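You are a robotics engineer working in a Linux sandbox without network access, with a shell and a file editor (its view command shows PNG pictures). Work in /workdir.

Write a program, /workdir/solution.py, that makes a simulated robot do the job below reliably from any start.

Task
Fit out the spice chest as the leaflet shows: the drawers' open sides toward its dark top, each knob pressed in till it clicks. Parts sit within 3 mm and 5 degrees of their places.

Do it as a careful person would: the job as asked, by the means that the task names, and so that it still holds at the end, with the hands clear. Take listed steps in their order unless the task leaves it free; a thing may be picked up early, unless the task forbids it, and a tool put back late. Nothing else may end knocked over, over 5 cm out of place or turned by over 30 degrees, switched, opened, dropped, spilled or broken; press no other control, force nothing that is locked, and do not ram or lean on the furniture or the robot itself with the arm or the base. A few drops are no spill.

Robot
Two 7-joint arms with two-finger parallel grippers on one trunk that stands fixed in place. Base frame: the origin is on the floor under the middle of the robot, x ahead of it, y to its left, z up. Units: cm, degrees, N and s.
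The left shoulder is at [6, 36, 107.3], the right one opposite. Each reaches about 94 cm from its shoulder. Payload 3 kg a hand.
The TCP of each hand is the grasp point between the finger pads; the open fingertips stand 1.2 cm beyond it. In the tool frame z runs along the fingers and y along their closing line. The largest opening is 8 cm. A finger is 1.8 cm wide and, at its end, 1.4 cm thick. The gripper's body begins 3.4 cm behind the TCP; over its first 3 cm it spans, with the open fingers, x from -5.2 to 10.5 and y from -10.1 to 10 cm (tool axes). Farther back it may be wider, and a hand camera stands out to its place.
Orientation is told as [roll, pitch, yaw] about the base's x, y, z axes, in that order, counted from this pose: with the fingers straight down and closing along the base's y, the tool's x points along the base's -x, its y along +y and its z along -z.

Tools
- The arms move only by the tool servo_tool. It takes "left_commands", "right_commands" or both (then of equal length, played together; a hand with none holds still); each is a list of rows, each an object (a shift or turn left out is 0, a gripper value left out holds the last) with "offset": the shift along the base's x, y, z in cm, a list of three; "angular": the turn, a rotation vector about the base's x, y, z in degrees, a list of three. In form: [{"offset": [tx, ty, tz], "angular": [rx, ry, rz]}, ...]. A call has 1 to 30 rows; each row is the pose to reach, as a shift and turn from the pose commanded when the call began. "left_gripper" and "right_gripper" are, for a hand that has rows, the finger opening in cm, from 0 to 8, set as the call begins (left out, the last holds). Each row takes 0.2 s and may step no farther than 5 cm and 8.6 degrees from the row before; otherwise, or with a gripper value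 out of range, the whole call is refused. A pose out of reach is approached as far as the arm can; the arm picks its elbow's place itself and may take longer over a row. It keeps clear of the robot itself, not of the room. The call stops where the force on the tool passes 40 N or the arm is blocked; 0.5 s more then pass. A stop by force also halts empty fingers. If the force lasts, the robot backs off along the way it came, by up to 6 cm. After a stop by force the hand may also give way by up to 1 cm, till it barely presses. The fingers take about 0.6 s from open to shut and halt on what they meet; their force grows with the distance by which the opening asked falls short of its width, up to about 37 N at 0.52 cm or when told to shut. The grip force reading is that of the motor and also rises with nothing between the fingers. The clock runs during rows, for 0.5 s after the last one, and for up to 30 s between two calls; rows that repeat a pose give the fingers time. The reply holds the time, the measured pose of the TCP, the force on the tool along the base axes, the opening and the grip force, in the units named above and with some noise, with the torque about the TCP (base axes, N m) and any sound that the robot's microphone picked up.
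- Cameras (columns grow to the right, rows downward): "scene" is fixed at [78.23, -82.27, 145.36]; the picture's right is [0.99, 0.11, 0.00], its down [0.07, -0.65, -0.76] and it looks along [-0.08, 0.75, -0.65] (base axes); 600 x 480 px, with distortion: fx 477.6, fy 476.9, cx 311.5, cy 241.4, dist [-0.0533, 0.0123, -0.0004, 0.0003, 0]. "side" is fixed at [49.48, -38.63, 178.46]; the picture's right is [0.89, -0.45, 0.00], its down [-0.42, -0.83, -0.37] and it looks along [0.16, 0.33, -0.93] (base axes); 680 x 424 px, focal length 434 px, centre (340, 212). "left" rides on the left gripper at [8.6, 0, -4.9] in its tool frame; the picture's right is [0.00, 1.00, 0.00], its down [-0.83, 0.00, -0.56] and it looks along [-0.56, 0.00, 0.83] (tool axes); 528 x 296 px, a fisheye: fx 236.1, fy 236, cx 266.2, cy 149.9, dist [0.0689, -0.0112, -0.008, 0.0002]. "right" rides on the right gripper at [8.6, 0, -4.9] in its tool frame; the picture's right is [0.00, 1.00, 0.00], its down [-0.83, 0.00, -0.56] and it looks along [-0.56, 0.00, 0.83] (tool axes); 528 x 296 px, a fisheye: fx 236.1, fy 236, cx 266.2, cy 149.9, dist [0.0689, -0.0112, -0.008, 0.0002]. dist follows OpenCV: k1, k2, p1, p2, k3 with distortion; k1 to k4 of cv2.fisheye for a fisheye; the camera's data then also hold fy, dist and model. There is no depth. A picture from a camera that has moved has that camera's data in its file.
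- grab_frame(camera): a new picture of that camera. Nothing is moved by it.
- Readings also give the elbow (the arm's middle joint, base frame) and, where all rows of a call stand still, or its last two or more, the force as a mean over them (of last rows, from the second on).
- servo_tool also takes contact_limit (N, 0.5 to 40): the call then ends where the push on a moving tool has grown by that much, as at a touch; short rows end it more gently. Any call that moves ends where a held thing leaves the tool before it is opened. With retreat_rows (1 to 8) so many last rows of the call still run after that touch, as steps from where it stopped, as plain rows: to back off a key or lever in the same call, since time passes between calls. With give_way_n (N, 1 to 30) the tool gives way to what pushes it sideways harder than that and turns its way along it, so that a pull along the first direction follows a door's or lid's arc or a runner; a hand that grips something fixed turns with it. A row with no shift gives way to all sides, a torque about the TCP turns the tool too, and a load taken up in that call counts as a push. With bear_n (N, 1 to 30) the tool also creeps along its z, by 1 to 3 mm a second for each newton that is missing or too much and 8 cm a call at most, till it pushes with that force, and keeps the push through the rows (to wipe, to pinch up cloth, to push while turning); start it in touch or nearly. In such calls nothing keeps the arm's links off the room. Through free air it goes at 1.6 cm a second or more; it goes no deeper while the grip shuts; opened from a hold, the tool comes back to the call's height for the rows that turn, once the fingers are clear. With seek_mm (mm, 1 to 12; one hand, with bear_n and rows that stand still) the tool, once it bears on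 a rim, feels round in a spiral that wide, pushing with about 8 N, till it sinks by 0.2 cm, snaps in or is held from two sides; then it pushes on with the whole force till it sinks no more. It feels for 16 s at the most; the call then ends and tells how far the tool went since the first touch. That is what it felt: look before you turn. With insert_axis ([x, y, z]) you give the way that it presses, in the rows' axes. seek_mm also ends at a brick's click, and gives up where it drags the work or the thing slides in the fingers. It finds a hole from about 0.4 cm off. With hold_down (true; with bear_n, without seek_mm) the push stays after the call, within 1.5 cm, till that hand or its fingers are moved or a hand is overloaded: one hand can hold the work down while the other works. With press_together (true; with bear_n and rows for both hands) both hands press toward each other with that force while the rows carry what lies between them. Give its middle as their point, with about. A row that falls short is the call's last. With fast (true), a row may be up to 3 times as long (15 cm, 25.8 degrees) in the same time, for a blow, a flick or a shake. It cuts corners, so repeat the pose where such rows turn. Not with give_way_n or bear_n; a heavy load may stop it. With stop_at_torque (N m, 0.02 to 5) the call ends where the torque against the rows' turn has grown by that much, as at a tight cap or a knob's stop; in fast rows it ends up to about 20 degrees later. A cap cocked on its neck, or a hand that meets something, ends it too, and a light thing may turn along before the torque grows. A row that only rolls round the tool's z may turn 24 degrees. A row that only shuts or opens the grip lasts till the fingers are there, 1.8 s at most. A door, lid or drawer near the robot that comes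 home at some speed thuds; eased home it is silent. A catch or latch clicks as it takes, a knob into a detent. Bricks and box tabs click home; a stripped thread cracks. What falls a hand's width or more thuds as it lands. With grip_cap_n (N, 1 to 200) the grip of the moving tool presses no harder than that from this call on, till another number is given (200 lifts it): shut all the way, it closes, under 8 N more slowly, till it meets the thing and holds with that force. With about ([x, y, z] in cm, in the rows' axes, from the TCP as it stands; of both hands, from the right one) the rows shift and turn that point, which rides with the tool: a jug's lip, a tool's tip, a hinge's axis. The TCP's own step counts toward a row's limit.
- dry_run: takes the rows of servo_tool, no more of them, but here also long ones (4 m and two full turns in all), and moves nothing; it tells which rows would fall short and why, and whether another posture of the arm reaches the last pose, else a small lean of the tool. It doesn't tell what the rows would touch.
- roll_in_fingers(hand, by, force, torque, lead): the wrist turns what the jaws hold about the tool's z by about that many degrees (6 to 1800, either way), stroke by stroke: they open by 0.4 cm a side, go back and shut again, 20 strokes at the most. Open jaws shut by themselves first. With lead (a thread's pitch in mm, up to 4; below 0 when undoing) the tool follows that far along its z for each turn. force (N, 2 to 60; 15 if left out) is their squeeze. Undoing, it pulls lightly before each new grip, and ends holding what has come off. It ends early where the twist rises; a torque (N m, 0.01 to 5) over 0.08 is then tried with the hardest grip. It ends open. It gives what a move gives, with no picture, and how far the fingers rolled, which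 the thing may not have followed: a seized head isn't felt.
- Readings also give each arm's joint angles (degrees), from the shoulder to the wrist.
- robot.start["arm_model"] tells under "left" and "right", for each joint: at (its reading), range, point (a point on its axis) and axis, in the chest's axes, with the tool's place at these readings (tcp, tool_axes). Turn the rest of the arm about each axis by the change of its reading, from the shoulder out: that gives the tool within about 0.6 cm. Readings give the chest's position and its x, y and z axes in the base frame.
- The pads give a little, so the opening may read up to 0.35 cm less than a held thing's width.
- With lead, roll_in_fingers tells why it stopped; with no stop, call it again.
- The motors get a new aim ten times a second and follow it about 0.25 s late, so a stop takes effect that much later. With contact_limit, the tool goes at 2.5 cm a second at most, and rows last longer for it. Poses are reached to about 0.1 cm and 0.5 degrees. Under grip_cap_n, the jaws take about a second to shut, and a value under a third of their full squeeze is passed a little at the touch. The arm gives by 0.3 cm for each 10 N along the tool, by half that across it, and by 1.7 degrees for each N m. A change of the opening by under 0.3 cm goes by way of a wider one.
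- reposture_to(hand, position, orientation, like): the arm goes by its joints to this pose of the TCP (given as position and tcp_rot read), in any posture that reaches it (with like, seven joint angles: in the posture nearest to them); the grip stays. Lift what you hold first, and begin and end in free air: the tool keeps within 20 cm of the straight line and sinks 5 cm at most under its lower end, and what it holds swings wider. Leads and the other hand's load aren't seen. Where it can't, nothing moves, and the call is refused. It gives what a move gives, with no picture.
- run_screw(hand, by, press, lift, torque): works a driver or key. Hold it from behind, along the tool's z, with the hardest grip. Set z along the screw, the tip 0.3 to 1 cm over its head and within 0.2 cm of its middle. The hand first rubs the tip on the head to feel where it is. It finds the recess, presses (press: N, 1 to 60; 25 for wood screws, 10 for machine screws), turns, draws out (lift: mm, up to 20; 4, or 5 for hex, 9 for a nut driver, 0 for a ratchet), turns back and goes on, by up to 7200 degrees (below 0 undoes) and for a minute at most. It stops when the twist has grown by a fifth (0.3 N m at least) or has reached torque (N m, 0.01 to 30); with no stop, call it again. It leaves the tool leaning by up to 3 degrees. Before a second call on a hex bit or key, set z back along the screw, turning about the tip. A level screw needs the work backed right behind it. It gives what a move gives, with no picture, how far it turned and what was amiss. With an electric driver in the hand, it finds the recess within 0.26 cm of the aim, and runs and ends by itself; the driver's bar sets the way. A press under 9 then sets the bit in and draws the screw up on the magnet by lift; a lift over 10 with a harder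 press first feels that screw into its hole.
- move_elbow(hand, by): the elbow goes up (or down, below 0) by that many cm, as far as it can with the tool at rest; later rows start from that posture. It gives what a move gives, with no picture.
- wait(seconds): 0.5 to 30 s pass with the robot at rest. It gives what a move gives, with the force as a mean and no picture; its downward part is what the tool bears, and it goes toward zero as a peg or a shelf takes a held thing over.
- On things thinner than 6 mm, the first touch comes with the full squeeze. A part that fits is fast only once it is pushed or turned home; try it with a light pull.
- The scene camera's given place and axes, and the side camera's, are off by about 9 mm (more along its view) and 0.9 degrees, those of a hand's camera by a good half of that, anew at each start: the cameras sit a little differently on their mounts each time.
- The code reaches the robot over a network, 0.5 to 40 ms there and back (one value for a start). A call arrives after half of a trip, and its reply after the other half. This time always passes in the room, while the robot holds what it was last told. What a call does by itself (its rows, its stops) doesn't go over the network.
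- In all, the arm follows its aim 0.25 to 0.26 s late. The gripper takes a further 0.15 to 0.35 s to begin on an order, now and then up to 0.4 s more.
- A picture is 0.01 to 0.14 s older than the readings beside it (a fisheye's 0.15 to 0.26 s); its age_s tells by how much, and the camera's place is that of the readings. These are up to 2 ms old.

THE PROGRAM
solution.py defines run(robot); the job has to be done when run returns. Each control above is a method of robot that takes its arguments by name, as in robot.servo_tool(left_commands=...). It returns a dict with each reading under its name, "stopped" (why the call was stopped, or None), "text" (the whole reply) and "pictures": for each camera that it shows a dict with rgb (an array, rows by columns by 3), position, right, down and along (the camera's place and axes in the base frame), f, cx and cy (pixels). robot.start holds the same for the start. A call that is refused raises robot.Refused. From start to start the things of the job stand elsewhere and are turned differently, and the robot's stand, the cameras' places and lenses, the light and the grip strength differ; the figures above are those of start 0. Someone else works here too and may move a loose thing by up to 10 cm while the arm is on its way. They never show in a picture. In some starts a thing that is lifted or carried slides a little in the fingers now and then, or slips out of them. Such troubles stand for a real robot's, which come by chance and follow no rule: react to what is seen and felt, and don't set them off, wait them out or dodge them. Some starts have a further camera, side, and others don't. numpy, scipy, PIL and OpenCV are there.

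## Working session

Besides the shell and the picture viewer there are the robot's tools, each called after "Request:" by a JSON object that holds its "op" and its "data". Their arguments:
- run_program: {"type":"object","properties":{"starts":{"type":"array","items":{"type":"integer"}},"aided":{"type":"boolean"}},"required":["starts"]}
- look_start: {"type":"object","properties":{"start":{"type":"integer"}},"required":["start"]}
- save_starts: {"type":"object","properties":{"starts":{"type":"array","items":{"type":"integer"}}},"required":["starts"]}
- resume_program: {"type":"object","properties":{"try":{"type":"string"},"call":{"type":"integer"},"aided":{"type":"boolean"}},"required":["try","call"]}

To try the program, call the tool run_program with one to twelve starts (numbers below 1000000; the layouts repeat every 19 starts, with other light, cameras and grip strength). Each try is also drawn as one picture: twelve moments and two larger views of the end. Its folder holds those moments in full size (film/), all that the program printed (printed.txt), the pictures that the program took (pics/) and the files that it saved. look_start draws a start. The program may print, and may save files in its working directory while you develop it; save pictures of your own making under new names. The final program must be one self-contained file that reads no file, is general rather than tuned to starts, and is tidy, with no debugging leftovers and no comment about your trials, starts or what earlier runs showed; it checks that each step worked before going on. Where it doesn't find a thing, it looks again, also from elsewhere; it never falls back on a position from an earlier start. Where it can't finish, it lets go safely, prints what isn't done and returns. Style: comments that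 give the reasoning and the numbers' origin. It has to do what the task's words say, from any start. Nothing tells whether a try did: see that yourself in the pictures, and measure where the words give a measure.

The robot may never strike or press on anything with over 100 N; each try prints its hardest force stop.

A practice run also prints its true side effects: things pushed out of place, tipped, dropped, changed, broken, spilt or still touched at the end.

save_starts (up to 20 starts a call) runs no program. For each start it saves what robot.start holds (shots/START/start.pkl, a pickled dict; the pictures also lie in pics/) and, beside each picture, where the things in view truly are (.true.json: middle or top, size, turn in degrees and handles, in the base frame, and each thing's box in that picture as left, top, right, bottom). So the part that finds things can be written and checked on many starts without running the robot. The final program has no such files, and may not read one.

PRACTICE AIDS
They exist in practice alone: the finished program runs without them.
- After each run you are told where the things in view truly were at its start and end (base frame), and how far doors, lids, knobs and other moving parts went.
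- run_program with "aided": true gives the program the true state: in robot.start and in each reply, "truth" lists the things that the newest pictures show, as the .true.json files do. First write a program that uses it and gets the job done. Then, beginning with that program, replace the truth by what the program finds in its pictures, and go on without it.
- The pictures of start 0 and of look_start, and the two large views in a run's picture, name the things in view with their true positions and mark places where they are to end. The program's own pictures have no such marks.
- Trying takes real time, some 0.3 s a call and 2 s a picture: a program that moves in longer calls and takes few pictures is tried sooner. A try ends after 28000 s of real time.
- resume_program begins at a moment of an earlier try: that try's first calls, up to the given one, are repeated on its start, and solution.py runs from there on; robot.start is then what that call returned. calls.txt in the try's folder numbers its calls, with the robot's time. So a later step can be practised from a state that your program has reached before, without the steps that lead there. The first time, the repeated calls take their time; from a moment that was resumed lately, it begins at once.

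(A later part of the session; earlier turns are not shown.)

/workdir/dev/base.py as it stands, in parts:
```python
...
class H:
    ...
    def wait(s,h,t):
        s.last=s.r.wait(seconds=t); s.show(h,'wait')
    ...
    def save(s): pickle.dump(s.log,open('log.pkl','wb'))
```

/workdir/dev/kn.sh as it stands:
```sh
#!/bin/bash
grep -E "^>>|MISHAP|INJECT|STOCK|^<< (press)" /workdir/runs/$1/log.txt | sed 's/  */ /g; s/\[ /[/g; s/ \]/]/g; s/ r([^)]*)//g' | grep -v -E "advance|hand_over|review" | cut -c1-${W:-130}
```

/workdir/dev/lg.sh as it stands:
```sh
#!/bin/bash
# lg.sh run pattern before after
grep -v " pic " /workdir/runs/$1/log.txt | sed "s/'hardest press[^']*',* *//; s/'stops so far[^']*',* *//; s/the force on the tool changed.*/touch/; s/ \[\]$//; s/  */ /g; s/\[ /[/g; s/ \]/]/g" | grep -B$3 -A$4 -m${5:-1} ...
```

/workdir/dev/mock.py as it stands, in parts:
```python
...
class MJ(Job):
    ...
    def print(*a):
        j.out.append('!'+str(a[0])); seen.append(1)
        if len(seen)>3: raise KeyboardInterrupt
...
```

```bash
cd /workdir; cat src/70_station.py
```

```text
# ---------------------------------------------------------------------------------------------
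# Getting about, and keeping track of the things on the bench
# ---------------------------------------------------------------------------------------------
# In the order in which they are looked for: what is found earlier explains edges for the later.
KIT = {'case': 1, 'wide drawer': 1, 'small drawer': 4, 'rack': 1, 'lower shelf': 1, 'upper shelf': 1, 'rest': 1,
       'divider': 2, 'knob': 5}
# The left hand's tour, which the right one mirrors: x, y, z, yaw, lean about x and y.  Together the
# pictures show all of the bench within reach from several sides.
TOUR = ((58, 33, 101, 0, 0, 0), (66, 36, 100, 85, 0, 0), (75, 26, 101, 0, 0, 15), (70, 36, 100, -95, 0, 0),
        (80, 30, 101, -180, 0, -18), (80, 6, 102, -200, -8, -22), (70, 10, 99, -110, 0, 0), (62, 4, 98, -20, 0, 8))
QUARTERS = [np.array([x, y]) for x in (66, 84) for y in (-32, 0, 32)]  # middles of the bench's parts
CLEARANCE = 1.5  # on the way; the arm cuts corners by up to 1 cm
SAG = 1.2  # more for a hand that carries something, which may slide down in the fingers
SURE = 4.0  # log odds; more than any one picture can give


def toward(direction, distance=24):
    """Merits for viewpoint(): best is to look from this direction and distance."""
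    return (3 * (unit(EYES) @ unit(np.asarray(direction, float)) - 1)
            - 0.01 * np.abs(np.linalg.norm(EYES, axis=1) - distance))


class Station:
    """Both arms and all things of the job."""

    def __init__(self, robot):
        self.hands = [Hand(robot, 'left'), Hand(robot, 'right')]
        self.hands[0].other, self.hands[1].other = self.hands[::-1]
        self.things = [Thing(kind, np.eye(4)) for kind, number in KIT.items() for _ in range(number)]
        for thing in self.things:
            thing.lost = True
        self.case, self.rest = self.all('case')[0], self.all('rest')[0]
        # The bench's front edge, and the walls: until they are seen, as near as a parked hand allows.
        self.front, self.walls = None, walls_at(50)
        self.tours = self.reviews = 0  # each new one looks from other places than the last

    def all(self, *kinds):
        return [thing for thing in self.things if thing.kind in kinds]

    @property
    def scene(self):
        return [thing for thing in self.things if not thing.lost]

    @property
    def standing(self):
        """What is neither in a hand nor fitted into the case."""
        return [thing for thing in self.things if not thing.host and all(hand.held is not thing for hand in self.hands)]

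    def obstacles(self, *but, fitted=True):
        things = ([thing for thing in self.standing if thing not in but]
                  + [thing for thing in self.things if thing.host and fitted])
        return np.concatenate([solids_of(things), self.walls])

    def carry_along(self):
        """Keep the fitted parts with the case."""
        for thing in self.things:
            if thing.host:
                thing.pose = thing.host.pose @ thing.place

    def way(self, hand, target, opening):
        """Stops on a free way to the target: straight, or up, across and down, as low as may be."""
        fixed, arm = np.concatenate([self.obstacles()[:-len(self.walls)], BENCH_TOP]), hand.other.solids()[0]

        def clear(start, end, least):
            body = hand.solids([start] + hand.route([end], 0.4, start), opening)
            apart = np.minimum(gaps(body, arm) - 1.8, gaps(body, self.walls) + 0.3)
            return gaps(body, fixed).min() >= least - 0.1 and apart.min() >= min(0, apart[0] - 0.1)

        at_start, at_end = np.minimum(CLEARANCE, gaps(hand.solids([hand.aim, target], opening), fixed))
        for sag, height in itertools.product((SAG, 0) if hand.held else (0,),
                                             (0, 82, 85, 88, 90, 92, 94, 97, 100, 104, 110)):
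            first, last = raised(hand.side, hand.aim, height), raised(hand.side, target, height)
            if clear(first, last, CLEARANCE + sag) and clear(hand.aim, first, at_start) and clear(last, target, at_end):
                return [stop for stop, end in ((first, hand.aim), (last, target)) if height > end[2, 3]] + [target]
        return None

    def travel(self, hand, target, opening=None, ask=True):
        """Go by a free way.  With `ask`, the other hand gives way if it has to."""
        if hand.cramped and ask:
            self.tries(self.park, hand.other, False)
            self.tries(hand.uncramp)
        stops = self.way(hand, target, opening)
        for higher in (0, 14):
            if not stops and ask and not hand.other.held:
                if not self.tries(self.park, hand.other, False, higher):
                    self.park(hand, False)
                    self.park(hand.other, False, higher)
                stops = self.way(hand, target, opening)
        stopped = hand.roam(stops, opening, self.walls[1:]) if stops else 'no way is free'
        if (stopped or np.linalg.norm(hand.tool[:3, 3] - target[:3, 3]) > 1
                or np.linalg.norm(turn_between(hand.tool, target)) > 3):
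            hand.failures.append(target)
            raise Mishap(f'the {hand.side} hand did not arrive: {stopped or "out of reach"}')

    @staticmethod
    def tries(move, *arguments):
        """Make a move that the job can do without.  Tells whether it worked."""
        try:
            move(*arguments)
        except Mishap:
            return False
        return True

    def park(self, hand, ask=True, higher=0):
        target = shifted(PARKED[hand.side], higher * UP)
        if np.linalg.norm((hand.tool - target)[:3, 3]) > 1:
            self.travel(hand, target, ask=ask)

    def clear_for(self, hand, tools):
        """Send the other hand away if it would be close to this one at these poses."""
        if gaps(hand.solids(tools), hand.other.solids()[0]).min() < 2.5:
            self.park(hand.other, not hand.held)

    def look_at(self, target, merits):
        """A picture by whichever free hand gets the better view; as a list, empty if neither can."""
        options = [(*viewpoint(hand, target, merits, self.obstacles()), hand) for hand in self.hands if not hand.held]
        _, tool, hand = min(options, key=lambda option: option[0])
        if tool is None:
            return []
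        if np.linalg.norm(hand.other.tool[:2, 3] - target[:2]) < 22:
            self.park(hand.other)
        return [hand.look()] if self.tries(self.travel, hand, tool, 8.0) else []

    def look_round(self, place, azimuths):
        target = np.r_[place[:2], TABLE + 4]
        return [view for azimuth in np.radians(azimuths)
                for view in self.look_at(target, toward([np.cos(azimuth), np.sin(azimuth), 1.6], 30))]

    def tour(self):
        views, offset = [], level_pose(0, 0, 0, 140 * self.tours)[:3, 0] * 2.5 * (self.tours > 0)
        self.tours += 1
        self.park(self.hands[1])
        for hand, sign in zip(self.hands, (1, -1)):
            for x, y, z, yaw, about_x, about_y in TOUR:
                tool = tool_pose(offset + (x, sign * y, z), sign * yaw, (sign * about_x, about_y))
                if not hand.held and self.tries(self.travel, hand, tool, 8.0):
                    views.append(hand.look())
            self.park(hand)
        return views

    def survey(self):
        """Find everything, and correct the cameras' mounts on it."""
        views = self.tour()
        learn_bench(views)
        front, left = bench_edges(views)
        self.walls = walls_at(left - 0.5)
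        frame = calibrate_on_case(views)
        if frame is None:
            raise Mishap('the case is not to be seen')
        self.front, self.case.pose, self.case.lost = front, frame, False
        for _ in range(2):  # the more is found, the better the mounts are known, and the more is found
            fit([sliding(thing) for thing in self.scene], views, self.scene, (3, 2, 1.2), True)
            self.take_stock(views, BENCH)
        fit([sliding(thing) for thing in self.scene], views, self.scene, (1.5, 1), True)
        self.tell_faces(views)
        for thing in self.things:
            if thing.lost:
                raise Mishap(f'the {thing.kind} is not to be seen', self.case.middle)

    def vacant(self, kind):
        fitted = [thing.middle for thing in self.all(kind) if thing.host]
        return [place for place in STEPS[kind]
                if all(np.linalg.norm(Thing(kind, self.case.pose @ place).middle - middle) > 1 for middle in fitted)]

    def take_stock(self, views, region, places=()):
        """Look for all that is lost: as it was laid out in the region, and fallen round the places."""
        if self.case.lost:
            self.find_case(views, region)
        for kind in KIT:
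            # The shelves differ only by one groove, which tell_faces() reads.
            lost = [thing for thing in self.all(*(BOARDS[:2] if 'shelf' in kind else [kind])) if thing.lost]
            if not lost or kind in ('case', 'lower shelf'):
                continue
            known, area = self.scene, region
            shelves = [thing for thing in known if 'shelf' in thing.kind and thing in self.standing]
            if kind in ('rest', 'divider') and shelves and region is BENCH:
                area = around(shelves[0].middle, 18)
            guesses = (knob_guesses(views, area, known, len(lost), False) if kind == 'knob'
                       else upright_guesses(kind, views, area, known, len(lost)))
            options = rated(kind, guesses, views, known, sliding)
            # An empty slot has a drawer's outline too, so any good sighting elsewhere comes before it.
            seats = [[self.case.pose @ thing.place] for thing in lost if thing.place is not None]
            options += [(min(merit, BELIEVED[kind] + 0.1) if 'drawer' in kind else merit, thing)
                        for merit, thing in rated(kind, seats, views, known, sliding)]
            for place in places if kind not in ('rest', 'rack') else ():
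                if sum(merit > CERTAIN and not overlaps(thing, known) for merit, thing in options) < len(lost):
                    guesses = (knob_guesses(views, around(place, 24), known, len(lost), True) if kind == 'knob'
                               else fallen_guesses(kind, views, place, self.front, known, 6 + 4 * len(lost)))
                    # With twice the freedom a fit always gains a little.
                    options += [(merit - 0.05, thing) for merit, thing in rated(kind, guesses, views, known, tumbling)]
            for merit, found in sorted(options, key=lambda option: -option[0]):
                if lost and merit > BELIEVED[kind] - 0.08 * bool(places) and not overlaps(found, self.scene):
                    thing = min(lost, key=lambda thing: np.linalg.norm(thing.middle - found.middle))
                    thing.pose, thing.lost, thing.signs = found.pose, False, np.zeros(2)
                    lost.remove(thing)
                    thing.bed_down()
                    self.note_if_in(thing)

    def note_if_in(self, part):
        """A part that has slipped over its opening may well have dropped into it."""
        if part.place is not None:
            seated = Thing(part.kind, self.case.pose @ part.place)
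            offset, lined_up = part.middle - seated.middle, np.abs(part.pose[:3, :3].T @ seated.pose[:3, :3]).diagonal()
            if (np.linalg.norm(offset[:2]) < 0.6 and offset[2] < entry_of(part.kind) - 0.3
                    and (part.pose[2, 2] > 0.95 if part.kind == 'knob' else lined_up.min() > 0.99)):
                part.host, part.pose = self.case, seated.pose

    def find_case(self, views, region):
        trials, before = [], self.case.pose
        for frame in itertools.chain(*case_guesses(views, region)):
            self.case.pose = frame
            trials.append((self.confirm(self.case, views_of(frame[:3, 3], views)), self.case.pose))
        merit, frame = max(trials, key=lambda trial: trial[0], default=(0, None))
        self.case.lost = merit < BELIEVED['case']
        self.case.pose = before if self.case.lost else frame
        self.carry_along()

    def tell_faces(self, views):
        """Settle which side of each drawer is open, and which face of which shelf has no groove."""
        things = [thing for thing in self.standing
                  if not thing.lost and ('drawer' in thing.kind or 'shelf' in thing.kind)]
        for thing in things:
            read_faces(thing, views, self.scene)
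        lower, upper = self.all(*BOARDS[:2])
        for thing in things:
            for side, slant in ((-1, 0), (1, 0), (-1, 0.7), (1, 0.7), (-1, -0.7), (1, -0.7), (None, 0)):
                if thing is lower and upper in things and upper.signs.min() < lower.signs.min():
                    lower.pose, upper.pose, lower.signs, upper.signs = upper.pose, lower.pose, upper.signs, lower.signs
                if thing.signs[0] > thing.signs[1]:
                    thing.turn_round()
                plain = thing is not lower or upper not in things or lower.signs[0] < min(0, upper.signs.min()) - SURE
                if thing is upper or side is None or plain and thing.signs[1] - thing.signs[0] > SURE:
                    break
                for view in self.look_at(thing.middle, toward(thing.pose[:3, :3] @ [slant, side, 0] + 0.8 * UP)):
                    for seen in things:
                        read_faces(seen, [view], self.scene)

    def confirm(self, thing, views, span=1.2):
        """Correct a thing's place from close views, and tell how well they then bear it out."""
        start, trials = thing.pose, []
        for search in (False, True):
            thing.pose = start
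            if search:
                align(sliding(thing), views, self.scene, (span, span, 0, 0, 0, 6 * (thing.kind != 'knob')))
            self.carry_along()
            fit([sliding(thing, 0.5, 4)], views, self.scene, (2, 1.2, 1.0))
            self.carry_along()
            trials.append((rating(thing, views, self.scene) - 0.02 * search, thing.pose))
        merit, frame = max(trials, key=lambda trial: trial[0])
        thing.pose = frame if merit > 0.8 * DOUBTED[thing.kind] else start
        self.carry_along()
        return merit

    def expect(self, thing, views):
        """As confirm(), for a thing that has to be there before the hand may go on."""
        if self.confirm(thing, views) < DOUBTED[thing.kind]:
            thing.lost = True
            raise Mishap(f'the {thing.kind} is not where it was', thing.middle)

    def check_round(self, place, views):
        """Correct the things round a place, and note those that the views do not bear out."""
        for thing in self.standing:
            if not thing.lost and np.linalg.norm(thing.middle[:2] - place[:2]) < 24:
                merit = self.confirm(thing, views)
                thing.lost = merit < DOUBTED[thing.kind] and support(thing, views, self.scene)[1] > 30

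    def review(self, place):
        """Look at a place again and correct what is known there.  While a thing is missing, look from
        more sides, and at last over the whole bench."""
        azimuths = np.array([120, 240, 180, 50, 310]) + 12 * (self.reviews % 3 - 1)
        self.reviews += 1
        views = self.look_round(place, azimuths[:2])
        self.check_round(place, views)
        if any(thing.lost for thing in self.things):
            views += self.look_round(place, azimuths[2:])
            self.check_round(place, views)
            self.take_stock(views, around(place, 24), [place])
        if any(thing.lost for thing in self.things):
            views += self.tour()
            self.take_stock(views, BENCH, QUARTERS)
        self.tell_faces(views)
```

Request:
{"op": "run_program", "data": {"starts": [136,155]}}

```text
start 136: the program ran to its end; ended at 1033 s after 734 calls; force stops 0; side effects: none; picture: runs/037_start136/film.png
truly, at the start (base frame, cm): spice chest case middle [82.9, 9.8, 78.1], turned 87.0 degrees; one-groove shelf middle [89.6, 33.8, 78.2], turned -94.0 degrees; two-groove shelf middle [83.6, 34.3, 78.2], turned -94.0 degrees; divider middle [77.9, 38.0, 78.2], turned -94.0 degrees; divider middle [77.4, 31.4, 78.2], turned -94.0 degrees; wide drawer middle [67.1, -25.2, 77.5], turned -84.0 degrees; small drawer middle [89.7, -30.2, 77.5], turned -47.0 degrees; small drawer middle [77.9, -24.6, 77.5], turned -163.0 degrees; small drawer middle [88.1, -12.8, 77.5], turned 157.0 degrees; small drawer middle [74.6, -12.6, 77.5], turned -13.0 degrees; drawer knob middle [69.4, 14.8, 75.5], turned 106.0 degrees; drawer knob middle [83.4, 46.4, 75.5], turned 171.0 degrees; drawer knob middle [78.4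, 45.7, 75.5], turned -82.0 degrees; drawer knob middle [64.5, 12.3, 75.5], turned -151.0 degrees; drawer knob middle [64.0, 18.0, 75.5], turned 42.0 degrees; knob rack middle [68.0, 35.5, 74.9], turned -90.0 degrees
truly, at the end (base frame, cm): spice chest case middle [71.2, -3.5, 78.1], turned 87.0 degrees; one-groove shelf middle [73.9, -3.6, 78.1], turned 87.0 degrees; two-groove shelf middle [68.5, -3.4, 78.1], turned 87.0 degrees; divider middle [65.8, -3.3, 78.1], turned -3.0 degrees; divider middle [71.2, -3.5, 78.1], turned 177.0 degrees; wide drawer middle [76.6, -3.8, 78.1], turned 87.0 degrees; small drawer middle [71.0, -7.5, 78.1], turned 87.0 degrees; small drawer middle [71.4, 0.4, 78.1], turned 87.0 degrees; small drawer middle [65.7, -7.2, 78.1], turned 87.0 degrees; small drawer middle [66.0, 0.6, 78.1], turned 87.0 degrees; drawer knob middle [66.0, 0.6, 82.2], turned 39.0 degrees; drawer knob middle [71.0, -7.5, 82.2], turned 116.0 degrees; drawer knob middle [65.7, -7.2, 82.2], turned -147.0 degrees; drawer knob middle [76.6, -3.8, 82.2], turned -120.0 degrees; drawer knob middle [71.4, 0.4, 82.2], turned 91.0 degrees; knob rack middle [68.0, 35.5, 74.9], turned -90.0 degrees
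Trouble: the upper shelf is not where it was.
The chest is fitted out.

start 155: the program ran to its end; ended at 986 s after 703 calls; force stops 0; side effects: none; picture: runs/037_start155/film.png
truly, at the start (base frame, cm): spice chest case middle [82.9, 9.8, 78.1], turned 87.0 degrees; one-groove shelf middle [89.6, 33.8, 78.2], turned -94.0 degrees; two-groove shelf middle [83.6, 34.3, 78.2], turned -94.0 degrees; divider middle [77.9, 38.0, 78.2], turned -94.0 degrees; divider middle [77.4, 31.4, 78.2], turned -94.0 degrees; wide drawer middle [67.1, -25.2, 77.5], turned -84.0 degrees; small drawer middle [89.7, -30.2, 77.5], turned -47.0 degrees; small drawer middle [77.9, -24.6, 77.5], turned -163.0 degrees; small drawer middle [88.1, -12.8, 77.5], turned 157.0 degrees; small drawer middle [74.6, -12.6, 77.5], turned -13.0 degrees; drawer knob middle [69.4, 14.8, 75.5], turned 106.0 degrees; drawer knob middle [83.4, 46.4, 75.5], turned 171.0 degrees; drawer knob middle [78.4, 45.7, 75.5], turned -82.0 degrees; drawer knob middle [64.5, 12.3, 75.5], turned -151.0 degrees; drawer knob middle [64.0, 18.0, 75.5], turned 42.0 degrees; knob rack middle [68.0, 35.5, 74.9], turned -90.0 degrees
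truly, at the end (base frame, cm): spice chest case middle [71.8, -3.2, 78.1], turned 87.0 degrees; one-groove shelf middle [74.5, -3.4, 78.1], turned 87.0 degrees; two-groove shelf middle [69.1, -3.1, 78.1], turned -93.0 degrees; divider middle [66.5, -3.0, 78.1], turned 177.0 degrees; divider middle [71.9, -3.2, 78.1], turned 177.0 degrees; wide drawer middle [77.2, -3.5, 78.1], turned 87.0 degrees; small drawer middle [66.2, -6.9, 78.1], turned 87.0 degrees; small drawer middle [72.1, 0.7, 78.1], turned 87.0 degrees; small drawer middle [66.7, 0.9, 78.1], turned 87.0 degrees; small drawer middle [71.6, -7.2, 78.1], turned 87.0 degrees; drawer knob middle [66.7, 0.9, 82.2], turned 53.0 degrees; drawer knob middle [71.6, -7.2, 82.2], turned -149.0 degrees; drawer knob middle [72.1, 0.7, 82.2], turned -139.0 degrees; drawer knob middle [77.2, -3.5, 82.2], turned -120.0 degrees; drawer knob middle [66.2, -6.9, 82.2], turned 0.0 degrees; knob rack middle [68.0, 35.5, 74.9], turned -90.0 degrees
Trouble: the divider is not where it was.
The chest is fitted out.
```

```bash
cd /workdir; cat src/*.py > solution.py; sed -n 120,330p runs/036_start136/calls.txt | sed 's/ s servo_tool/ S/; s/ s wait/ w/; s/ s grab_frame/ PIC/; s/ s move_elbow/ e/' | paste - - - - - - - - - - | cut -c1-200; W=170 dev/kn.sh 037_start136 | head -30
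```

```text
120 178.3 S	121 179.3 e	122 180.3 w	123 180.3 PIC	124 181.8 S	125 182.8 w	126 184.7 S	127 185.7 w	128 185.7 PIC	129 186.9 S
130 188.4 S	131 192.1 S	132 193.6 S	133 194.7 e	134 198.4 S	135 199.4 w	136 199.4 PIC	137 200.4 w	138 200.4 PIC	139 201.4 S
140 202.4 w	141 204.3 S	142 205.4 S	143 207.3 S	144 208.3 w	145 208.3 PIC	146 212.2 S	147 213.2 e	148 214.2 w	149 214.3 PIC
150 215.7 S	151 216.7 w	152 218.6 S	153 219.6 w	154 219.7 PIC	155 220.9 S	156 227.4 S	157 229.7 S	158 230.8 S	159 232.1 S
160 234.7 S	161 235.7 w	162 235.7 PIC	163 239.3 S	164 240.1 e	165 241.1 w	166 241.1 PIC	167 250.0 S	168 251.5 S	169 252.5 w
170 252.5 PIC	171 254.7 S	172 255.7 w	173 257.6 S	174 258.6 w	175 258.6 PIC	176 259.8 S	177 262.0 S	178 263.1 S	179 264.4 S
180 266.4 S	181 267.4 w	182 267.4 PIC	183 271.0 S	184 271.8 e	185 272.7 S	186 273.5 e	187 274.5 w	188 274.5 PIC	189 277.4 S
190 278.7 e	191 279.7 w	192 279.7 PIC	193 281.2 S	194 282.2 w	195 282.9 S	196 283.9 w	197 285.8 S	198 286.8 w	199 286.8 PIC
200 288.0 S	201 289.5 S	202 293.1 S	203 296.8 S	204 297.6 e	205 300.2 S	206 301.2 w	207 301.2 PIC	208 302.2 w	209 302.2 PIC
210 303.6 S	211 304.6 w	212 307.5 S	213 308.5 w	214 308.5 PIC	215 309.6 w	216 309.6 PIC	217 314.2 S	218 315.4 S	219 316.7 S
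220 317.8 S	221 318.6 S	222 320.5 S	223 323.1 S	224 323.8 S	225 327.2 S	226 328.2 w	227 328.2 PIC	228 330.4 S	229 331.4 w
230 333.3 S	231 334.3 w	232 334.3 PIC	233 335.5 S	234 337.0 S	235 339.4 S	236 342.7 S	237 346.4 S	238 348.9 S	239 349.9 e
240 350.9 w	241 350.9 PIC	242 351.9 w	243 351.9 PIC	244 353.5 S	245 354.5 w	246 355.9 S	247 361.2 S	248 362.5 S	249 363.5 w
250 363.5 PIC	251 364.5 w	252 364.5 PIC	253 366.2 S	254 367.2 w	255 368.5 S	256 373.8 S	257 375.1 S	258 376.1 w	259 376.1 PIC
260 377.1 w	261 377.1 PIC	262 378.7 S	263 379.8 w	264 381.2 S	265 386.6 S	266 387.9 S	267 388.9 w	268 388.9 PIC	269 389.9 w
270 389.9 PIC	271 391.6 S	272 392.6 w	273 393.9 S	274 399.2 S	275 400.6 S	276 404.7 S	277 408.3 S	278 411.8 S	279 412.8 w
280 412.8 PIC	281 416.4 S	282 417.4 w	283 417.4 PIC	284 421.5 S	285 425.7 S	286 426.5 e	287 430.1 S	288 432.7 S	289 433.7 w
290 433.7 PIC	291 434.7 w	292 434.7 PIC	293 436.3 S	294 437.4 w	295 438.4 S	296 443.7 S	297 445.0 S	298 446.0 w	299 446.0 PIC
300 447.0 w	301 447.0 PIC	302 448.6 S	303 449.6 w	304 450.3 S	305 451.3 w	306 452.0 S	307 453.0 S	308 458.3 S	309 459.6 S
310 460.6 w	311 460.6 PIC	312 461.6 w	313 461.6 PIC	314 463.1 S	315 464.1 w	316 465.3 S	317 470.6 S	318 471.9 S	319 472.9 w
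320 472.9 PIC	321 473.9 w	322 473.9 PIC	323 475.6 S	324 476.6 w	325 477.4 S	326 478.4 w	327 479.7 S	328 485.0 S	329 486.3 S
330 490.1 S									
STOCK c(82.9,9.7,87) wd(67.1,-25.2,-84)[-2. 3.] sd(88.1,-12.8,156)[-2. 4.] sd(89.6,-30.2,-48)[-7. 2.] sd(77.9,-24.6,-164)[-6. 3.] sd(74.6,-12.6,-13)[-3. 9.] ls(89.6,33.8,
>> grasp right small drawer@[74.6 -12.6 77.6] cost 1.7 w 4.5 at [74.6 -12.56 80.4] [-0. 0. 167.]
>> put_down right [78. -38. 74.]
>> grasp right knob@[69.4 14.8 75.5] cost 5.5 w 1.8 at [69.21 14.81 76.72] [2. -22. 5.]
>> put_down right [66. -40. 74.]
>> slide case@[82.9 9.7 78.1] [-11. -13. 0.]
>> grasp left case@[82.9 9.7 78.1] cost 0.9 w 1.2 at [78.3 1.75 80.78] [-0. -7. -3.]
STOCK c(71.8,-3.4,87) wd(67.1,-25.2,-84)[-2. 3.] sd(88.1,-12.8,156)[-2. 4.] sd(89.6,-30.2,-48)[-7. 2.] sd(78.0,-24.6,-164)[-9. 3.] sd(78.0,-38.0,-135)[-3. 9.] ls(89.6,33.
>> slide rest@[83.7 34.2 75.3] [-3. 1. 0.]
>> grasp left upper shelf@[83.7 34.2 78.2] cost 0.0 w 0.8 at [83.65 34.25 81.1] [0. -0. -94.]
STOCK c(71.8,-3.4,87) wd(67.1,-25.2,-84)[-2. 3.] sd(88.1,-12.8,156)[-2. 4.] sd(89.6,-30.2,-48)[-7. 2.] sd(78.0,-24.6,-164)[-9. 3.] sd(78.0,-38.0,-135)[-3. 9.] ls(86.8,34.
>> grasp left lower shelf@[86.8 34.6 78.2] cost 2.3 w 0.8 at [86.8 34.63 81.1] [7. -5. 86.]
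>> insert left [-0. -2.7 0.58]
<< press left lower shelf@[74.6 -3.5 78.1] = 
>> grasp left upper shelf@[80.7 35.3 78.2] cost 0.0 w 0.8 at [80.74 35.28 81.1] [0. -0. -94.]
!! MISHAP grasp the upper shelf is not where it was [80.74 35.28 78.2]
STOCK c(71.9,-3.4,87) wd(67.1,-25.2,-84)[-2. 3.] sd(88.1,-12.8,156)[-2. 4.] sd(89.6,-30.2,-48)[-7. 2.] sd(78.0,-24.6,-164)[-9. 3.] sd(78.0,-38.0,-135)[-3. 9.] us(81.1,35.
>> grasp left upper shelf@[81.1 35.3 78.2] cost 0.5 w 0.8 at [81.1 35.27 81.1] [0. -0. 85.]
>> insert left [0. 2.7 0.58]
<< press left upper shelf@[68.4 -3.2 78.1] = 
>> grasp left divider@[74.9 32.3 78.2] cost 0.0 w 0.6 at [74.89 32.29 81.1] [0. -0. -95.]
>> insert left [0. -0. 0.58]
<< press left divider@[70.9 -3.5 78.1] = 
>> grasp left divider@[75.5 38.8 78.2] cost 0.0 w 0.6 at [75.49 38.85 81.1] [-0. -0. -95.]
>> insert left [0. 5.4 0.58]
<< press left divider@[65.9 -3.2 78.1] = 
>> grasp right small drawer@[78. -24.6 77.6] cost 0.9 w 4.5 at [77.95 -24.64 80.4] [-0. -0. 196.]
>> insert right [3.95 0. 0.58]
<< press right small drawer@[71.2 0.4 78.2] = 
>> grasp right small drawer@[78. -38. 77.6] cost 1.5 w 7.1 at [78.03 -38. 80.4] [0. 0. -45.]
```

```bash
cd /workdir; W=200 dev/lg.sh 037_start136 ">> slide" 2 135 | grep -v "'by'" | cut -c1-170
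```

```text
<< confirm knob@[66.1 -40. 75.5] = 0.78 moved [0.07 0.01] -0.4
>> advance lower shelf
>> slide case@[82.9 9.7 78.1] [-11. -13. 0.]
>> grasp left case@[82.9 9.7 78.1] cost 0.9 w 1.2 at [78.3 1.75 80.78] [-0. -7. -3.]
#151 215.3 l n15 {'gripper': 2.7} [77.07 -0.99 88.35] [-2.9 -7.1 -17.] F [-0.4 0. 0.2] o 2.68 
#153 217.2 l n3 [78.17 1.7 87.72] [0. -7.2 -2.9] F [0.2 -0.1 0.3] o 2.68 
<< confirm case@[82.9 9.8 78.1] = 0.81 moved [0.06 0.02] -0.0
#157 220.7 l n4 [78.25 1.8 83.36] [0. -7.3 -3.] F [-0.3 -0.2 -0.5] o 2.68 
#159 223.6 l n7 {'t_limit': 5} [78.39 1.69 80.68] [0. -7.3 -2.5] F [-0.8 0.6 -0.2] o 2.68 
<< confirm case@[83. 9.7 78.1] = 0.58 moved [0.03 -0.02] 0.1
#162 225.8 l n1 {'gripper': 0.0} [78.41 1.69 80.73] [0. -7.3 -2.5] F [0.8 0.7 -0.2] o 1.2 
#163 233.1 l n30 {'t_limit': 15} [69.85 -8.32 80.7] [0. -7.4 -2.5] F [0.6 0. -0.6] o 1.2 
#164 235.4 l n9 {'t_limit': 15} [67.37 -11.31 80.71] [0. -7.2 -2.7] F [0.8 0.5 0.5] o 1.2 
#165 237.2 l n1 {'gripper': 2.7} [67.36 -11.31 80.68] [-0.4 -7.6 -2.6] F [-0.9 0.7 0.3] o 2.67 
#166 238.6 l n4 [67.32 -11.23 83.76] [-0.4 -7.6 -2.6] F [-0.1 -0.3 0.2] o 2.67 
>> review [71.89 -3.31 78.07]
#167 241.1 l n10 {'gripper': 8.0} [68.22 3.01 99.45] [0.1 3.9 -60.2] F [-0.2 -0.1 -0.3] o 7.98 
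#170 245.7 l n15 {'gripper': 8.0} [66.22 -8. 99.32] [-0.1 3.6 40.1] F [0.1 0.4 0.6] o 7.98 
<< confirm case@[71.8 -3.4 78.1] = 0.85 moved [-0.04 -0.05] -0.1
<< confirm wide drawer@[67.1 -25.2 77.6] = 0.85 moved [0. 0.03] 0.0
<< confirm small drawer@[88.1 -12.8 77.6] = 0.89 moved [-0.01 -0.02] -0.1
<< confirm small drawer@[78. -24.6 77.6] = 0.80 moved [0.01 -0.02] -0.0
<< confirm knob@[64. 18. 75.5] = 0.76 moved [-0.02 0.05] -0.1
<< confirm knob@[64.5 12.2 75.5] = 0.78 moved [0.01 -0.05] -0.3
STOCK c(71.8,-3.4,87) wd(67.1,-25.2,-84)[-2. 3.] sd(88.1,-12.8,156)[-2. 4.] sd(89.6,-30.2,-48)[-7. 2.] sd(78.0,-24.6,-164)[-9. 3.] sd(78.0,-38.0,-135)[-3. 9.] r(68.0,35.5
<< slide = True moved [-11.02 -13.1] 0.0
>> advance lower shelf
>> slide rest@[83.7 34.2 75.3] [-3. 1. 0.]
>> grasp left upper shelf@[83.7 34.2 78.2] cost 0.0 w 0.8 at [83.65 34.25 81.1] [0. -0. -94.]
#173 254.0 l n15 {'gripper': 2.3} [80.19 26. 90.24] [-0.9 -0.3 -68.1] F [0.9 -0.7 -0.4] o 2.25 
#174 255.3 l n4 [83.51 34.23 88.16] [-0.2 -0.1 -94.2] F [0.1 -0.8 0.8] o 2.25 
<< confirm upper shelf@[83.7 34.2 78.2] = 0.85 moved [0.06 -0.06] 0.0
#177 257.6 l n4 [83.76 34.16 83.73] [-0.1 0. -94.1] F [-0.2 0. -1.2] o 2.25 
#179 260.6 l n7 {'t_limit': 5} [83.82 34.13 81.08] [-0.1 0. -94.1] F [0.8 -0.2 0.3] o 2.25 
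<< confirm upper shelf@[83.7 34.1 78.2] = 0.63 moved [-0.02 -0.06] -0.3
#182 262.9 l n1 {'gripper': 0.0} [83.79 34.14 81.08] [-0.2 0. -94.5] F [-0.8 0.3 0.] o 0.79 
#183 265.0 l n8 {'t_limit': 15} [80.78 35.13 81.07] [0.1 0. -94.6] F [0.6 -0.2 2.4] o 0.79 
#184 266.1 l n1 {'gripper': 2.3} [80.71 35.14 81.05] [0.1 0. -94.3] F [0.2 1. -0.8] o 2.26 
#185 267.4 l n4 [80.75 35.19 83.99] [0.1 0. -94.3] F [-0.1 0.5 0.4] o 2.26 
>> review [80.75 35.22 75.25]
#186 269.4 l n7 {'gripper': 8.0} [77.1 41.52 99.17] [-0.1 4. -60.2] F [-0.2 0.2 -0.2] o 8.0 
#189 274.1 l n15 {'gripper': 8.0} [77.24 30.05 99.26] [-0.2 3.4 48.8] F [0.5 -0.5 0.3] o 8.0 
#191 275.8 l n2 [77.17 28.87 99.3] [0.1 4.2 60.2] F [0.3 -0.2 -0.3] o 8.0 
<< confirm rack@[68. 35.5 75.] = 0.94 moved [-0.02 0.02] -0.1
<< confirm lower shelf@[86.8 34.6 78.2] = 0.95 moved [0.09 -0.16] -0.0
<< confirm upper shelf@[80.7 35.3 78.2] = 0.88 moved [-0.05 0.17] 0.4
<< confirm rest@[80.8 35.1 75.3] = 0.74 moved [0.04 -0.16] -0.0
<< confirm divider@[74.6 32.2 78.2] = 0.75 moved [0.08 -0.21] 0.4
<< confirm divider@[75.1 38.7 78.2] = 0.87 moved [0.07 -0.25] -0.2
<< confirm knob@[83.4 46.4 75.5] = 0.82 moved [0. -0.03] -0.2
<< confirm knob@[64. 17.9 75.5] = 0.62 moved [-0.01 -0.15] -0.0
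<< confirm knob@[78.5 45.7 75.5] = 0.89 moved [0.03 -0.02] -0.2
STOCK c(71.8,-3.4,87) wd(67.1,-25.2,-84)[-2. 3.] sd(88.1,-12.8,156)[-2. 4.] sd(89.6,-30.2,-48)[-7. 2.] sd(78.0,-24.6,-164)[-9. 3.] sd(78.0,-38.0,-135)[-3. 9.] r(68.0,35.5
<< slide = True moved [-2.87 0.82] -0.0
>> advance lower shelf
>> grasp left lower shelf@[86.8 34.6 78.2] cost 2.3 w 0.8 at [86.8 34.63 81.1] [7. -5. 86.]
#195 280.0 l n6 {'gripper': 2.3} [86.4 34.61 88.01] [-3.7 -7.7 85.6] F [-0.5 -0.2 -0.2] o 2.27 
<< confirm lower shelf@[86.8 34.6 78.2] = 0.81 moved [0.03 0.01] -0.1
#199 283.4 l n4 [86.7 34.71 83.62] [-3.8 -7.7 85.5] F [-0.2 -0.1 0.3] o 2.27 
#201 286.3 l n7 {'t_limit': 5} [86.77 34.66 81.13] [-3.8 -7.7 85.5] F [0.5 0.9 0.4] o 2.27 
<< confirm lower shelf@[86.8 34.7 78.2] = 0.72 moved [-0.02 0.07] -0.0
#204 288.5 l n1 {'gripper': 0.0} [86.73 34.65 81.1] [-4. -7.3 85.6] F [-1.2 0.7 0.6] o 0.74 
#205 290.0 l n5 [86.79 34.59 83.59] [-4.1 -7.3 85.6] F [0.1 0. -0.9] o 0.74 
>> insert left [-0. -2.7 0.58]
#206 293.5 l n15 [81.08 17.14 92.01] [0.2 -2. 3.8] F [0.3 -0.4 -0.1] o 0.74 
#207 297.0 l n15 [74.48 -3.46 90.18] [-0.1 -7.5 -92.3] F [-0.4 -0.5 0.2] o 0.74 
#209 300.0 r n7 {'gripper': 8.0} [62.05 -16.78 96.93] [29.2 -23.5 13.] F [0. 0.2 -0.3] o 8.0 
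<< watch left [74.56 -3.43 80.98] = True 
<< confirm case@[71.9 -3.4 78.1] = 0.76 moved [0.02 -0.04] -0.2
<< gauge left True = 0.81 hold [0.06 0.08 -0.03 -0.07 -0.58 -0.08] case [0.01 -0.04] -0.2 in case [0.06 -2.74 9.71]
#214 303.0 l n1 [74.5 -3.57 88.46] [0.1 -7.1 -92.8] F [1. 0.1 -0.1] o 0.74 
#216 306.9 l n12 {'t_limit': 2.5} [74.45 -3.57 87.] [0. -7. -92.8] F [-0.1 1.4 -0.3] o 0.74 
<< enter left 7.00 0 = True 
<< confirm case@[71.9 -3.4 78.1] = 0.79 moved [0.01 0.01] -0.0
<< gauge left True = 0.79 hold [-0.02 0.04 0. -0.13 0. 0.04] case [0. 0.01] -0.0 in case [-0.03 -2.71 6.62]
#221 313.6 l n18 {'t_limit': 7} [74.47 -3.51 81.01] [0.1 -7.1 -92.8] F [0.7 0.1 -0.4] o 0.74 
<< lower left True = True 
#222 314.5 l n1 {'gripper': 2.2} [74.47 -3.52 81.] [-0.3 -6.8 -92.8] F [0.1 0.3 0.2] o 2.27 
#223 315.8 l n4 [74.5 -3.5 84.11] [-0.2 -6.8 -92.8] F [-0.1 -0.6 -0.3] o 2.27 
#224 316.9 l n1 {'gripper': 0.0} [74.43 -3.57 83.99] [-0.2 -6.8 -92.8] F [-0.4 0.2 0.] o 0.0 
#225 317.6 l n1 [74.5 -3.37 85.36] [-0.2 -6.8 -92.8] F [0.4 0.1 0.3] o 0.0 
#226 319.5 l n7 {'t_limit': 6} [74.56 -3.31 83.18] [-0.3 -6.8 -92.8] F [-0.2 0.1 0.2] o 0.0 
#227 321.9 l n10 {'t_limit': 8} [74.59 -3.33 82.91] [-0.3 -6.8 -92.8] F [-0.1 -1. 0.3] o 0.0 ["stopped in row 10 (left hand): touch
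#228 322.8 l n1 [74.6 -3.38 86.84] [-0.2 -6.8 -92.8] F [-0.5 -0.6 1.] o 0.0 
<< press left lower shelf@[74.6 -3.5 78.1] = 
>> advance upper shelf
>> grasp left upper shelf@[80.7 35.3 78.2] cost 0.0 w 0.8 at [80.74 35.28 81.1] [0. -0. -94.]
#229 325.4 l n10 {'gripper': 2.3} [80.67 35.3 87.93] [-0.2 0. -94.3] F [0.3 -0.9 0.2] o 2.29 
<< confirm upper shelf@[80.7 35.3 78.2] = 0.10 moved [0. 0.] 0.0
!! MISHAP grasp the upper shelf is not where it was [80.74 35.28 78.2]
>> review [80.74 35.28 78.2]
#233 329.6 l n9 {'gripper': 8.0} [75.23 39.89 99.39] [-0.3 4. -40.1] F [0.2 -0.4 -0.1] o 8.01 
#236 334.2 l n15 {'gripper': 8.0} [77.05 29.05 99.39] [0. 3.8 60.1] F [-0.5 -0.5 0.4] o 8.01 
<< confirm rack@[68. 35.5 75.] = 0.94 moved [-0.01 0.01] -0.0
<< confirm rest@[81.1 35.1 75.3] = 0.72 moved [0.35 0.01] -0.7
<< confirm divider@[74.9 32.3 78.2] = 0.72 moved [0.3 0.13] -1.1
<< confirm divider@[75.5 39.5 78.2] = 0.63 moved [0.45 0.72] 0.1
<< confirm knob@[83.4 46.4 75.5] = 0.32 moved [-0.01 0.01] -0.0
<< confirm knob@[78.4 45.7 75.5] = 0.87 moved [-0.03 0.01] -0.1
#239 337.7 l n7 {'gripper': 8.0} [73.89 32.79 99.34] [0. 4. 19.8] F [-1. -0.3 0.7] o 8.01 
#242 342.4 l n15 {'gripper': 8.0} [81.94 39.55 99.39] [0.7 2.3 -86.8] F [0. -0.9 0.4] o 8.01 
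#243 343.9 l n5 [84.38 41.58 99.33] [0. 4.1 -120.1] F [-0.1 -0.3 -0.6] o 8.01 ELBOW [35.47, 39.54, 120.45] 
#247 348.6 l n12 {'gripper': 8.0} [85.33 28.63 99.09] [-14.8 7.2 164.6] F [0.1 0.5 0.] o 8.01 
<< confirm rack@[68. 35.5 75.] = 0.96 moved [0.01 -0.01] 0.1
<< confirm rest@[81.1 35.1 75.3] = 0.73 moved [0. -0.01] 0.1
<< confirm divider@[74.9 32.3 78.2] = 0.67 moved [-0. -0.03] 0.2
<< confirm divider@[75.5 38.8 78.2] = 0.79 moved [-0.05 -0.62] -0.4
<< confirm knob@[83.4 46.4 75.5] = 0.66 moved [-0.01 -0.01] -0.3
<< confirm knob@[78.4 45.7 75.5] = 0.83 moved [-0.01 -0.01] -0.3
STOCK c(71.9,-3.4,87) wd(67.1,-25.2,-84)[-2. 3.] sd(88.1,-12.8,156)[-2. 4.] sd(89.6,-30.2,-48)[-7. 2.] sd(78.0,-24.6,-164)[-9. 3.] sd(78.0,-38.0,-135)[-3. 9.] r(68.0,35.5
>> advance upper shelf
>> grasp left upper shelf@[81.1 35.3 78.2] cost 0.5 w 0.8 at [81.1 35.27 81.1] [0. -0. 85.]
#251 356.3 l n15 {'gripper': 2.3} [83.68 31.25 94.84] [7.2 6.7 -84.3] F [-0.6 0. 0.5] o 2.28 
#252 359.9 l n15 [81.95 34.01 90.35] [1.1 -2.9 28.7] F [-0.4 -0.7 -0.5] o 2.28 
#254 362.9 l n8 [81.09 35.34 88.1] [0.2 -0.1 85.4] F [-0.5 0.4 0.] o 2.28 
<< confirm upper shelf@[81.1 35.3 78.2] = 0.91 moved [-0.01 0.02] -0.0
#258 366.2 l n4 [81.11 35.4 83.73] [0.2 -0.2 85.3] F [0. 0.4 -0.4] o 2.28 
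#260 369.2 l n7 {'t_limit': 5} [81.11 35.37 81.1] [0. 0.1 85.] F [-0.5 0.6 0.9] o 2.28 
<< confirm upper shelf@[81.1 35.3 78.2] = 0.73 moved [-0.01 0.02] 0.0
#263 371.4 l n1 {'gripper': 0.0} [81.12 35.36 81.13] [0. 0.1 85.] F [0.1 -0.3 1.2] o 0.76 
#264 372.9 l n5 [81.13 35.26 83.61] [0. 0.1 85.] F [-0.5 0.2 -0.4] o 0.76 
>> insert left [0. 2.7 0.58]
#265 375.2 r n9 [54.05 -50.01 103.05] [-0.1 -0.1 0.1] F [0.2 0. 0.1] o 8.0 
#266 379.0 l n15 [75.15 15.91 92.03] [-0.2 -0.1 -3.7] F [0.4 0.2 -1.9] o 0.76 
#267 382.1 l n13 [69.18 -3.49 90.11] [0.2 -0.1 -92.8] F [0.2 -0.4 0.6] o 0.76 
#268 385.7 r n15 {'gripper': 8.0} [69.94 -29.11 100.62] [2.5 -17.9 97.5] F [0.2 0.7 -0.1] o 8.0 
#269 388.2 r n10 [80.17 -15.51 99.25] [-25.7 -16.5 165.9] F [-1. 0.4 0.1] o 8.0 
```

```bash
cd /workdir; cat > solution.py <<'EOF'
def run(robot):
    r = robot.wait(seconds=0.5)
    for s in ('left', 'right'):
        print(s, r[s + '_position'], r[s + '_tcp_rot'], r[s + '_opening'])
    for c in ('left', 'right', 'scene'):
        robot.grab_frame(camera=c)
EOF
```

```text
(no output)
```

Request:
{"op": "resume_program", "data": {"try": "036_start136", "call": 243}}

```text
start 136: the program ran to its end; ended at 345 s after 4 calls; force stops 0; side effects: chest shelf1 is still touched; picture: runs/038_start136/film.png
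truly, at the start (base frame, cm): spice chest case middle [82.9, 9.8, 78.1], turned 87.0 degrees; one-groove shelf middle [89.6, 33.8, 78.2], turned -94.0 degrees; two-groove shelf middle [83.6, 34.3, 78.2], turned -94.0 degrees; divider middle [77.9, 38.0, 78.2], turned -94.0 degrees; divider middle [77.4, 31.4, 78.2], turned -94.0 degrees; wide drawer middle [67.1, -25.2, 77.5], turned -84.0 degrees; small drawer middle [89.7, -30.2, 77.5], turned -47.0 degrees; small drawer middle [77.9, -24.6, 77.5], turned -163.0 degrees; small drawer middle [88.1, -12.8, 77.5], turned 157.0 degrees; small drawer middle [74.6, -12.6, 77.5], turned -13.0 degrees; drawer knob middle [69.4, 14.8, 75.5], turned 106.0 degrees; drawer knob middle [83.4, 46.4, 75.5], turned 171.0 degrees; drawer knob middle [78.4, 45.7, 75.5], turned -82.0 degrees; drawer knob middle [64.5, 12.3, 75.5], turned -151.0 degrees; drawer knob middle [64.0, 18.0, 75.5], turned 42.0 degrees; knob rack middle [68.0, 35.5, 74.9], turned -90.0 degrees
truly, at the end (base frame, cm): spice chest case middle [71.9, -3.4, 78.1], turned 88.0 degrees; one-groove shelf middle [74.6, -3.5, 78.1], turned 88.0 degrees; two-groove shelf middle [69.4, -3.2, 87.0], turned -93.0 degrees; divider middle [76.0, 38.7, 78.2], turned -95.0 degrees; divider middle [75.5, 32.3, 78.2], turned -95.0 degrees; wide drawer middle [67.1, -25.2, 77.5], turned -84.0 degrees; small drawer middle [89.7, -30.2, 77.5], turned -47.0 degrees; small drawer middle [77.9, -24.6, 77.5], turned -163.0 degrees; small drawer middle [88.1, -12.8, 77.5], turned 157.0 degrees; small drawer middle [77.9, -38.0, 77.5], turned -135.0 degrees; drawer knob middle [66.1, -40.0, 75.5], turned 160.0 degrees; drawer knob middle [83.4, 46.4, 75.5], turned 171.0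 degrees; drawer knob middle [78.4, 45.7, 75.5], turned -82.0 degrees; drawer knob middle [64.5, 12.3, 75.5], turned -151.0 degrees; drawer knob middle [64.0, 18.0, 75.5], turned 42.0 degrees; knob rack middle [68.0, 35.5, 74.9], turned -90.0 degrees
left [69.39, -3.2, 89.88] [-0.3, -0.2, -92.7] 0.79
right [80.44, -15.58, 98.8] [-25.5, -16.4, 165.4] 8.01
```

```bash
cd /workdir; cp solution.py dev/peek.py; cat src/*.py > solution.py; ls runs | tail -2; ls runs/$(ls runs | tail -1) runs/$(ls runs | tail -1)/pics
```

```text
037_start155
038_start136
runs/038_start136:
calls.txt
film
film.png
pics
printed.txt
solution.py

runs/038_start136/pics:
278_right.json
278_right.png
280_left.json
280_left.png
281_right.json
281_right.png
282_scene.json
282_scene.png
```

```bash
cd /workdir; cp dev/peek.py solution.py
```

```text
(no output)
```

Request:
{"op": "resume_program", "data": {"try": "036_start136", "call": 246}}

```text
start 136: the program ran to its end; ended at 350 s after 4 calls; force stops 0; side effects: chest shelf1 is still touched; picture: runs/039_start136/film.png
truly, at the start (base frame, cm): spice chest case middle [82.9, 9.8, 78.1], turned 87.0 degrees; one-groove shelf middle [89.6, 33.8, 78.2], turned -94.0 degrees; two-groove shelf middle [83.6, 34.3, 78.2], turned -94.0 degrees; divider middle [77.9, 38.0, 78.2], turned -94.0 degrees; divider middle [77.4, 31.4, 78.2], turned -94.0 degrees; wide drawer middle [67.1, -25.2, 77.5], turned -84.0 degrees; small drawer middle [89.7, -30.2, 77.5], turned -47.0 degrees; small drawer middle [77.9, -24.6, 77.5], turned -163.0 degrees; small drawer middle [88.1, -12.8, 77.5], turned 157.0 degrees; small drawer middle [74.6, -12.6, 77.5], turned -13.0 degrees; drawer knob middle [69.4, 14.8, 75.5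], turned 106.0 degrees; drawer knob middle [83.4, 46.4, 75.5], turned 171.0 degrees; drawer knob middle [78.4, 45.7, 75.5], turned -82.0 degrees; drawer knob middle [64.5, 12.3, 75.5], turned -151.0 degrees; drawer knob middle [64.0, 18.0, 75.5], turned 42.0 degrees; knob rack middle [68.0, 35.5, 74.9], turned -90.0 degrees
truly, at the end (base frame, cm): spice chest case middle [71.8, -3.4, 78.1], turned 88.0 degrees; one-groove shelf middle [74.5, -3.5, 78.1], turned 88.0 degrees; two-groove shelf middle [69.1, -3.3, 84.9], turned -92.0 degrees; divider middle [76.0, 38.7, 78.2], turned -95.0 degrees; divider middle [75.5, 32.3, 78.2], turned -95.0 degrees; wide drawer middle [67.1, -25.2, 77.5], turned -84.0 degrees; small drawer middle [89.7, -30.2, 77.5], turned -47.0 degrees; small drawer middle [77.9, -24.6, 77.5], turned -163.0 degrees; small drawer middle [88.1, -12.8, 77.5], turned 157.0 degrees; small drawer middle [77.9, -38.0, 77.5], turned -135.0 degrees; drawer knob middle [66.1, -40.0, 75.5], turned 160.0 degrees; drawer knob middle [83.4, 46.4, 75.5], turned 171.0 degrees; drawer knob middle [78.4, 45.7, 75.5], turned -82.0 degrees; drawer knob middle [64.5, 12.3, 75.5], turned -151.0 degrees; drawer knob middle [64.0, 18.0, 75.5], turned 42.0 degrees; knob rack middle [68.0, 35.5, 74.9], turned -90.0 degrees
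left [69.1, -3.31, 87.85] [-1.1, 1.1, -92.2] 0.75
right [80.45, -15.55, 98.82] [-25.5, -16.5, 165.5] 8.01
```

```bash
cd /workdir; cat src/*.py > solution.py; python3 -c "
from PIL import Image
import glob
fs=sorted(glob.glob('runs/038_start136/pics/*.png'))[1:3]+sorted(glob.glob('runs/039_start136/pics/*.png'))[-3:-1]
print(fs)
W=Image.new('RGB',(1056,592))
for i,f in enumerate(fs): W.paste(Image.open(f),(528*(i%2),296*(i//2)))
W.resize((1584,888),Image.LANCZOS).save('/tmp/v.png')"
```

```text
['runs/038_start136/pics/280_left.png', 'runs/038_start136/pics/281_right.png', 'runs/039_start136/pics/284_left.png', 'runs/039_start136/pics/285_right.png']
```

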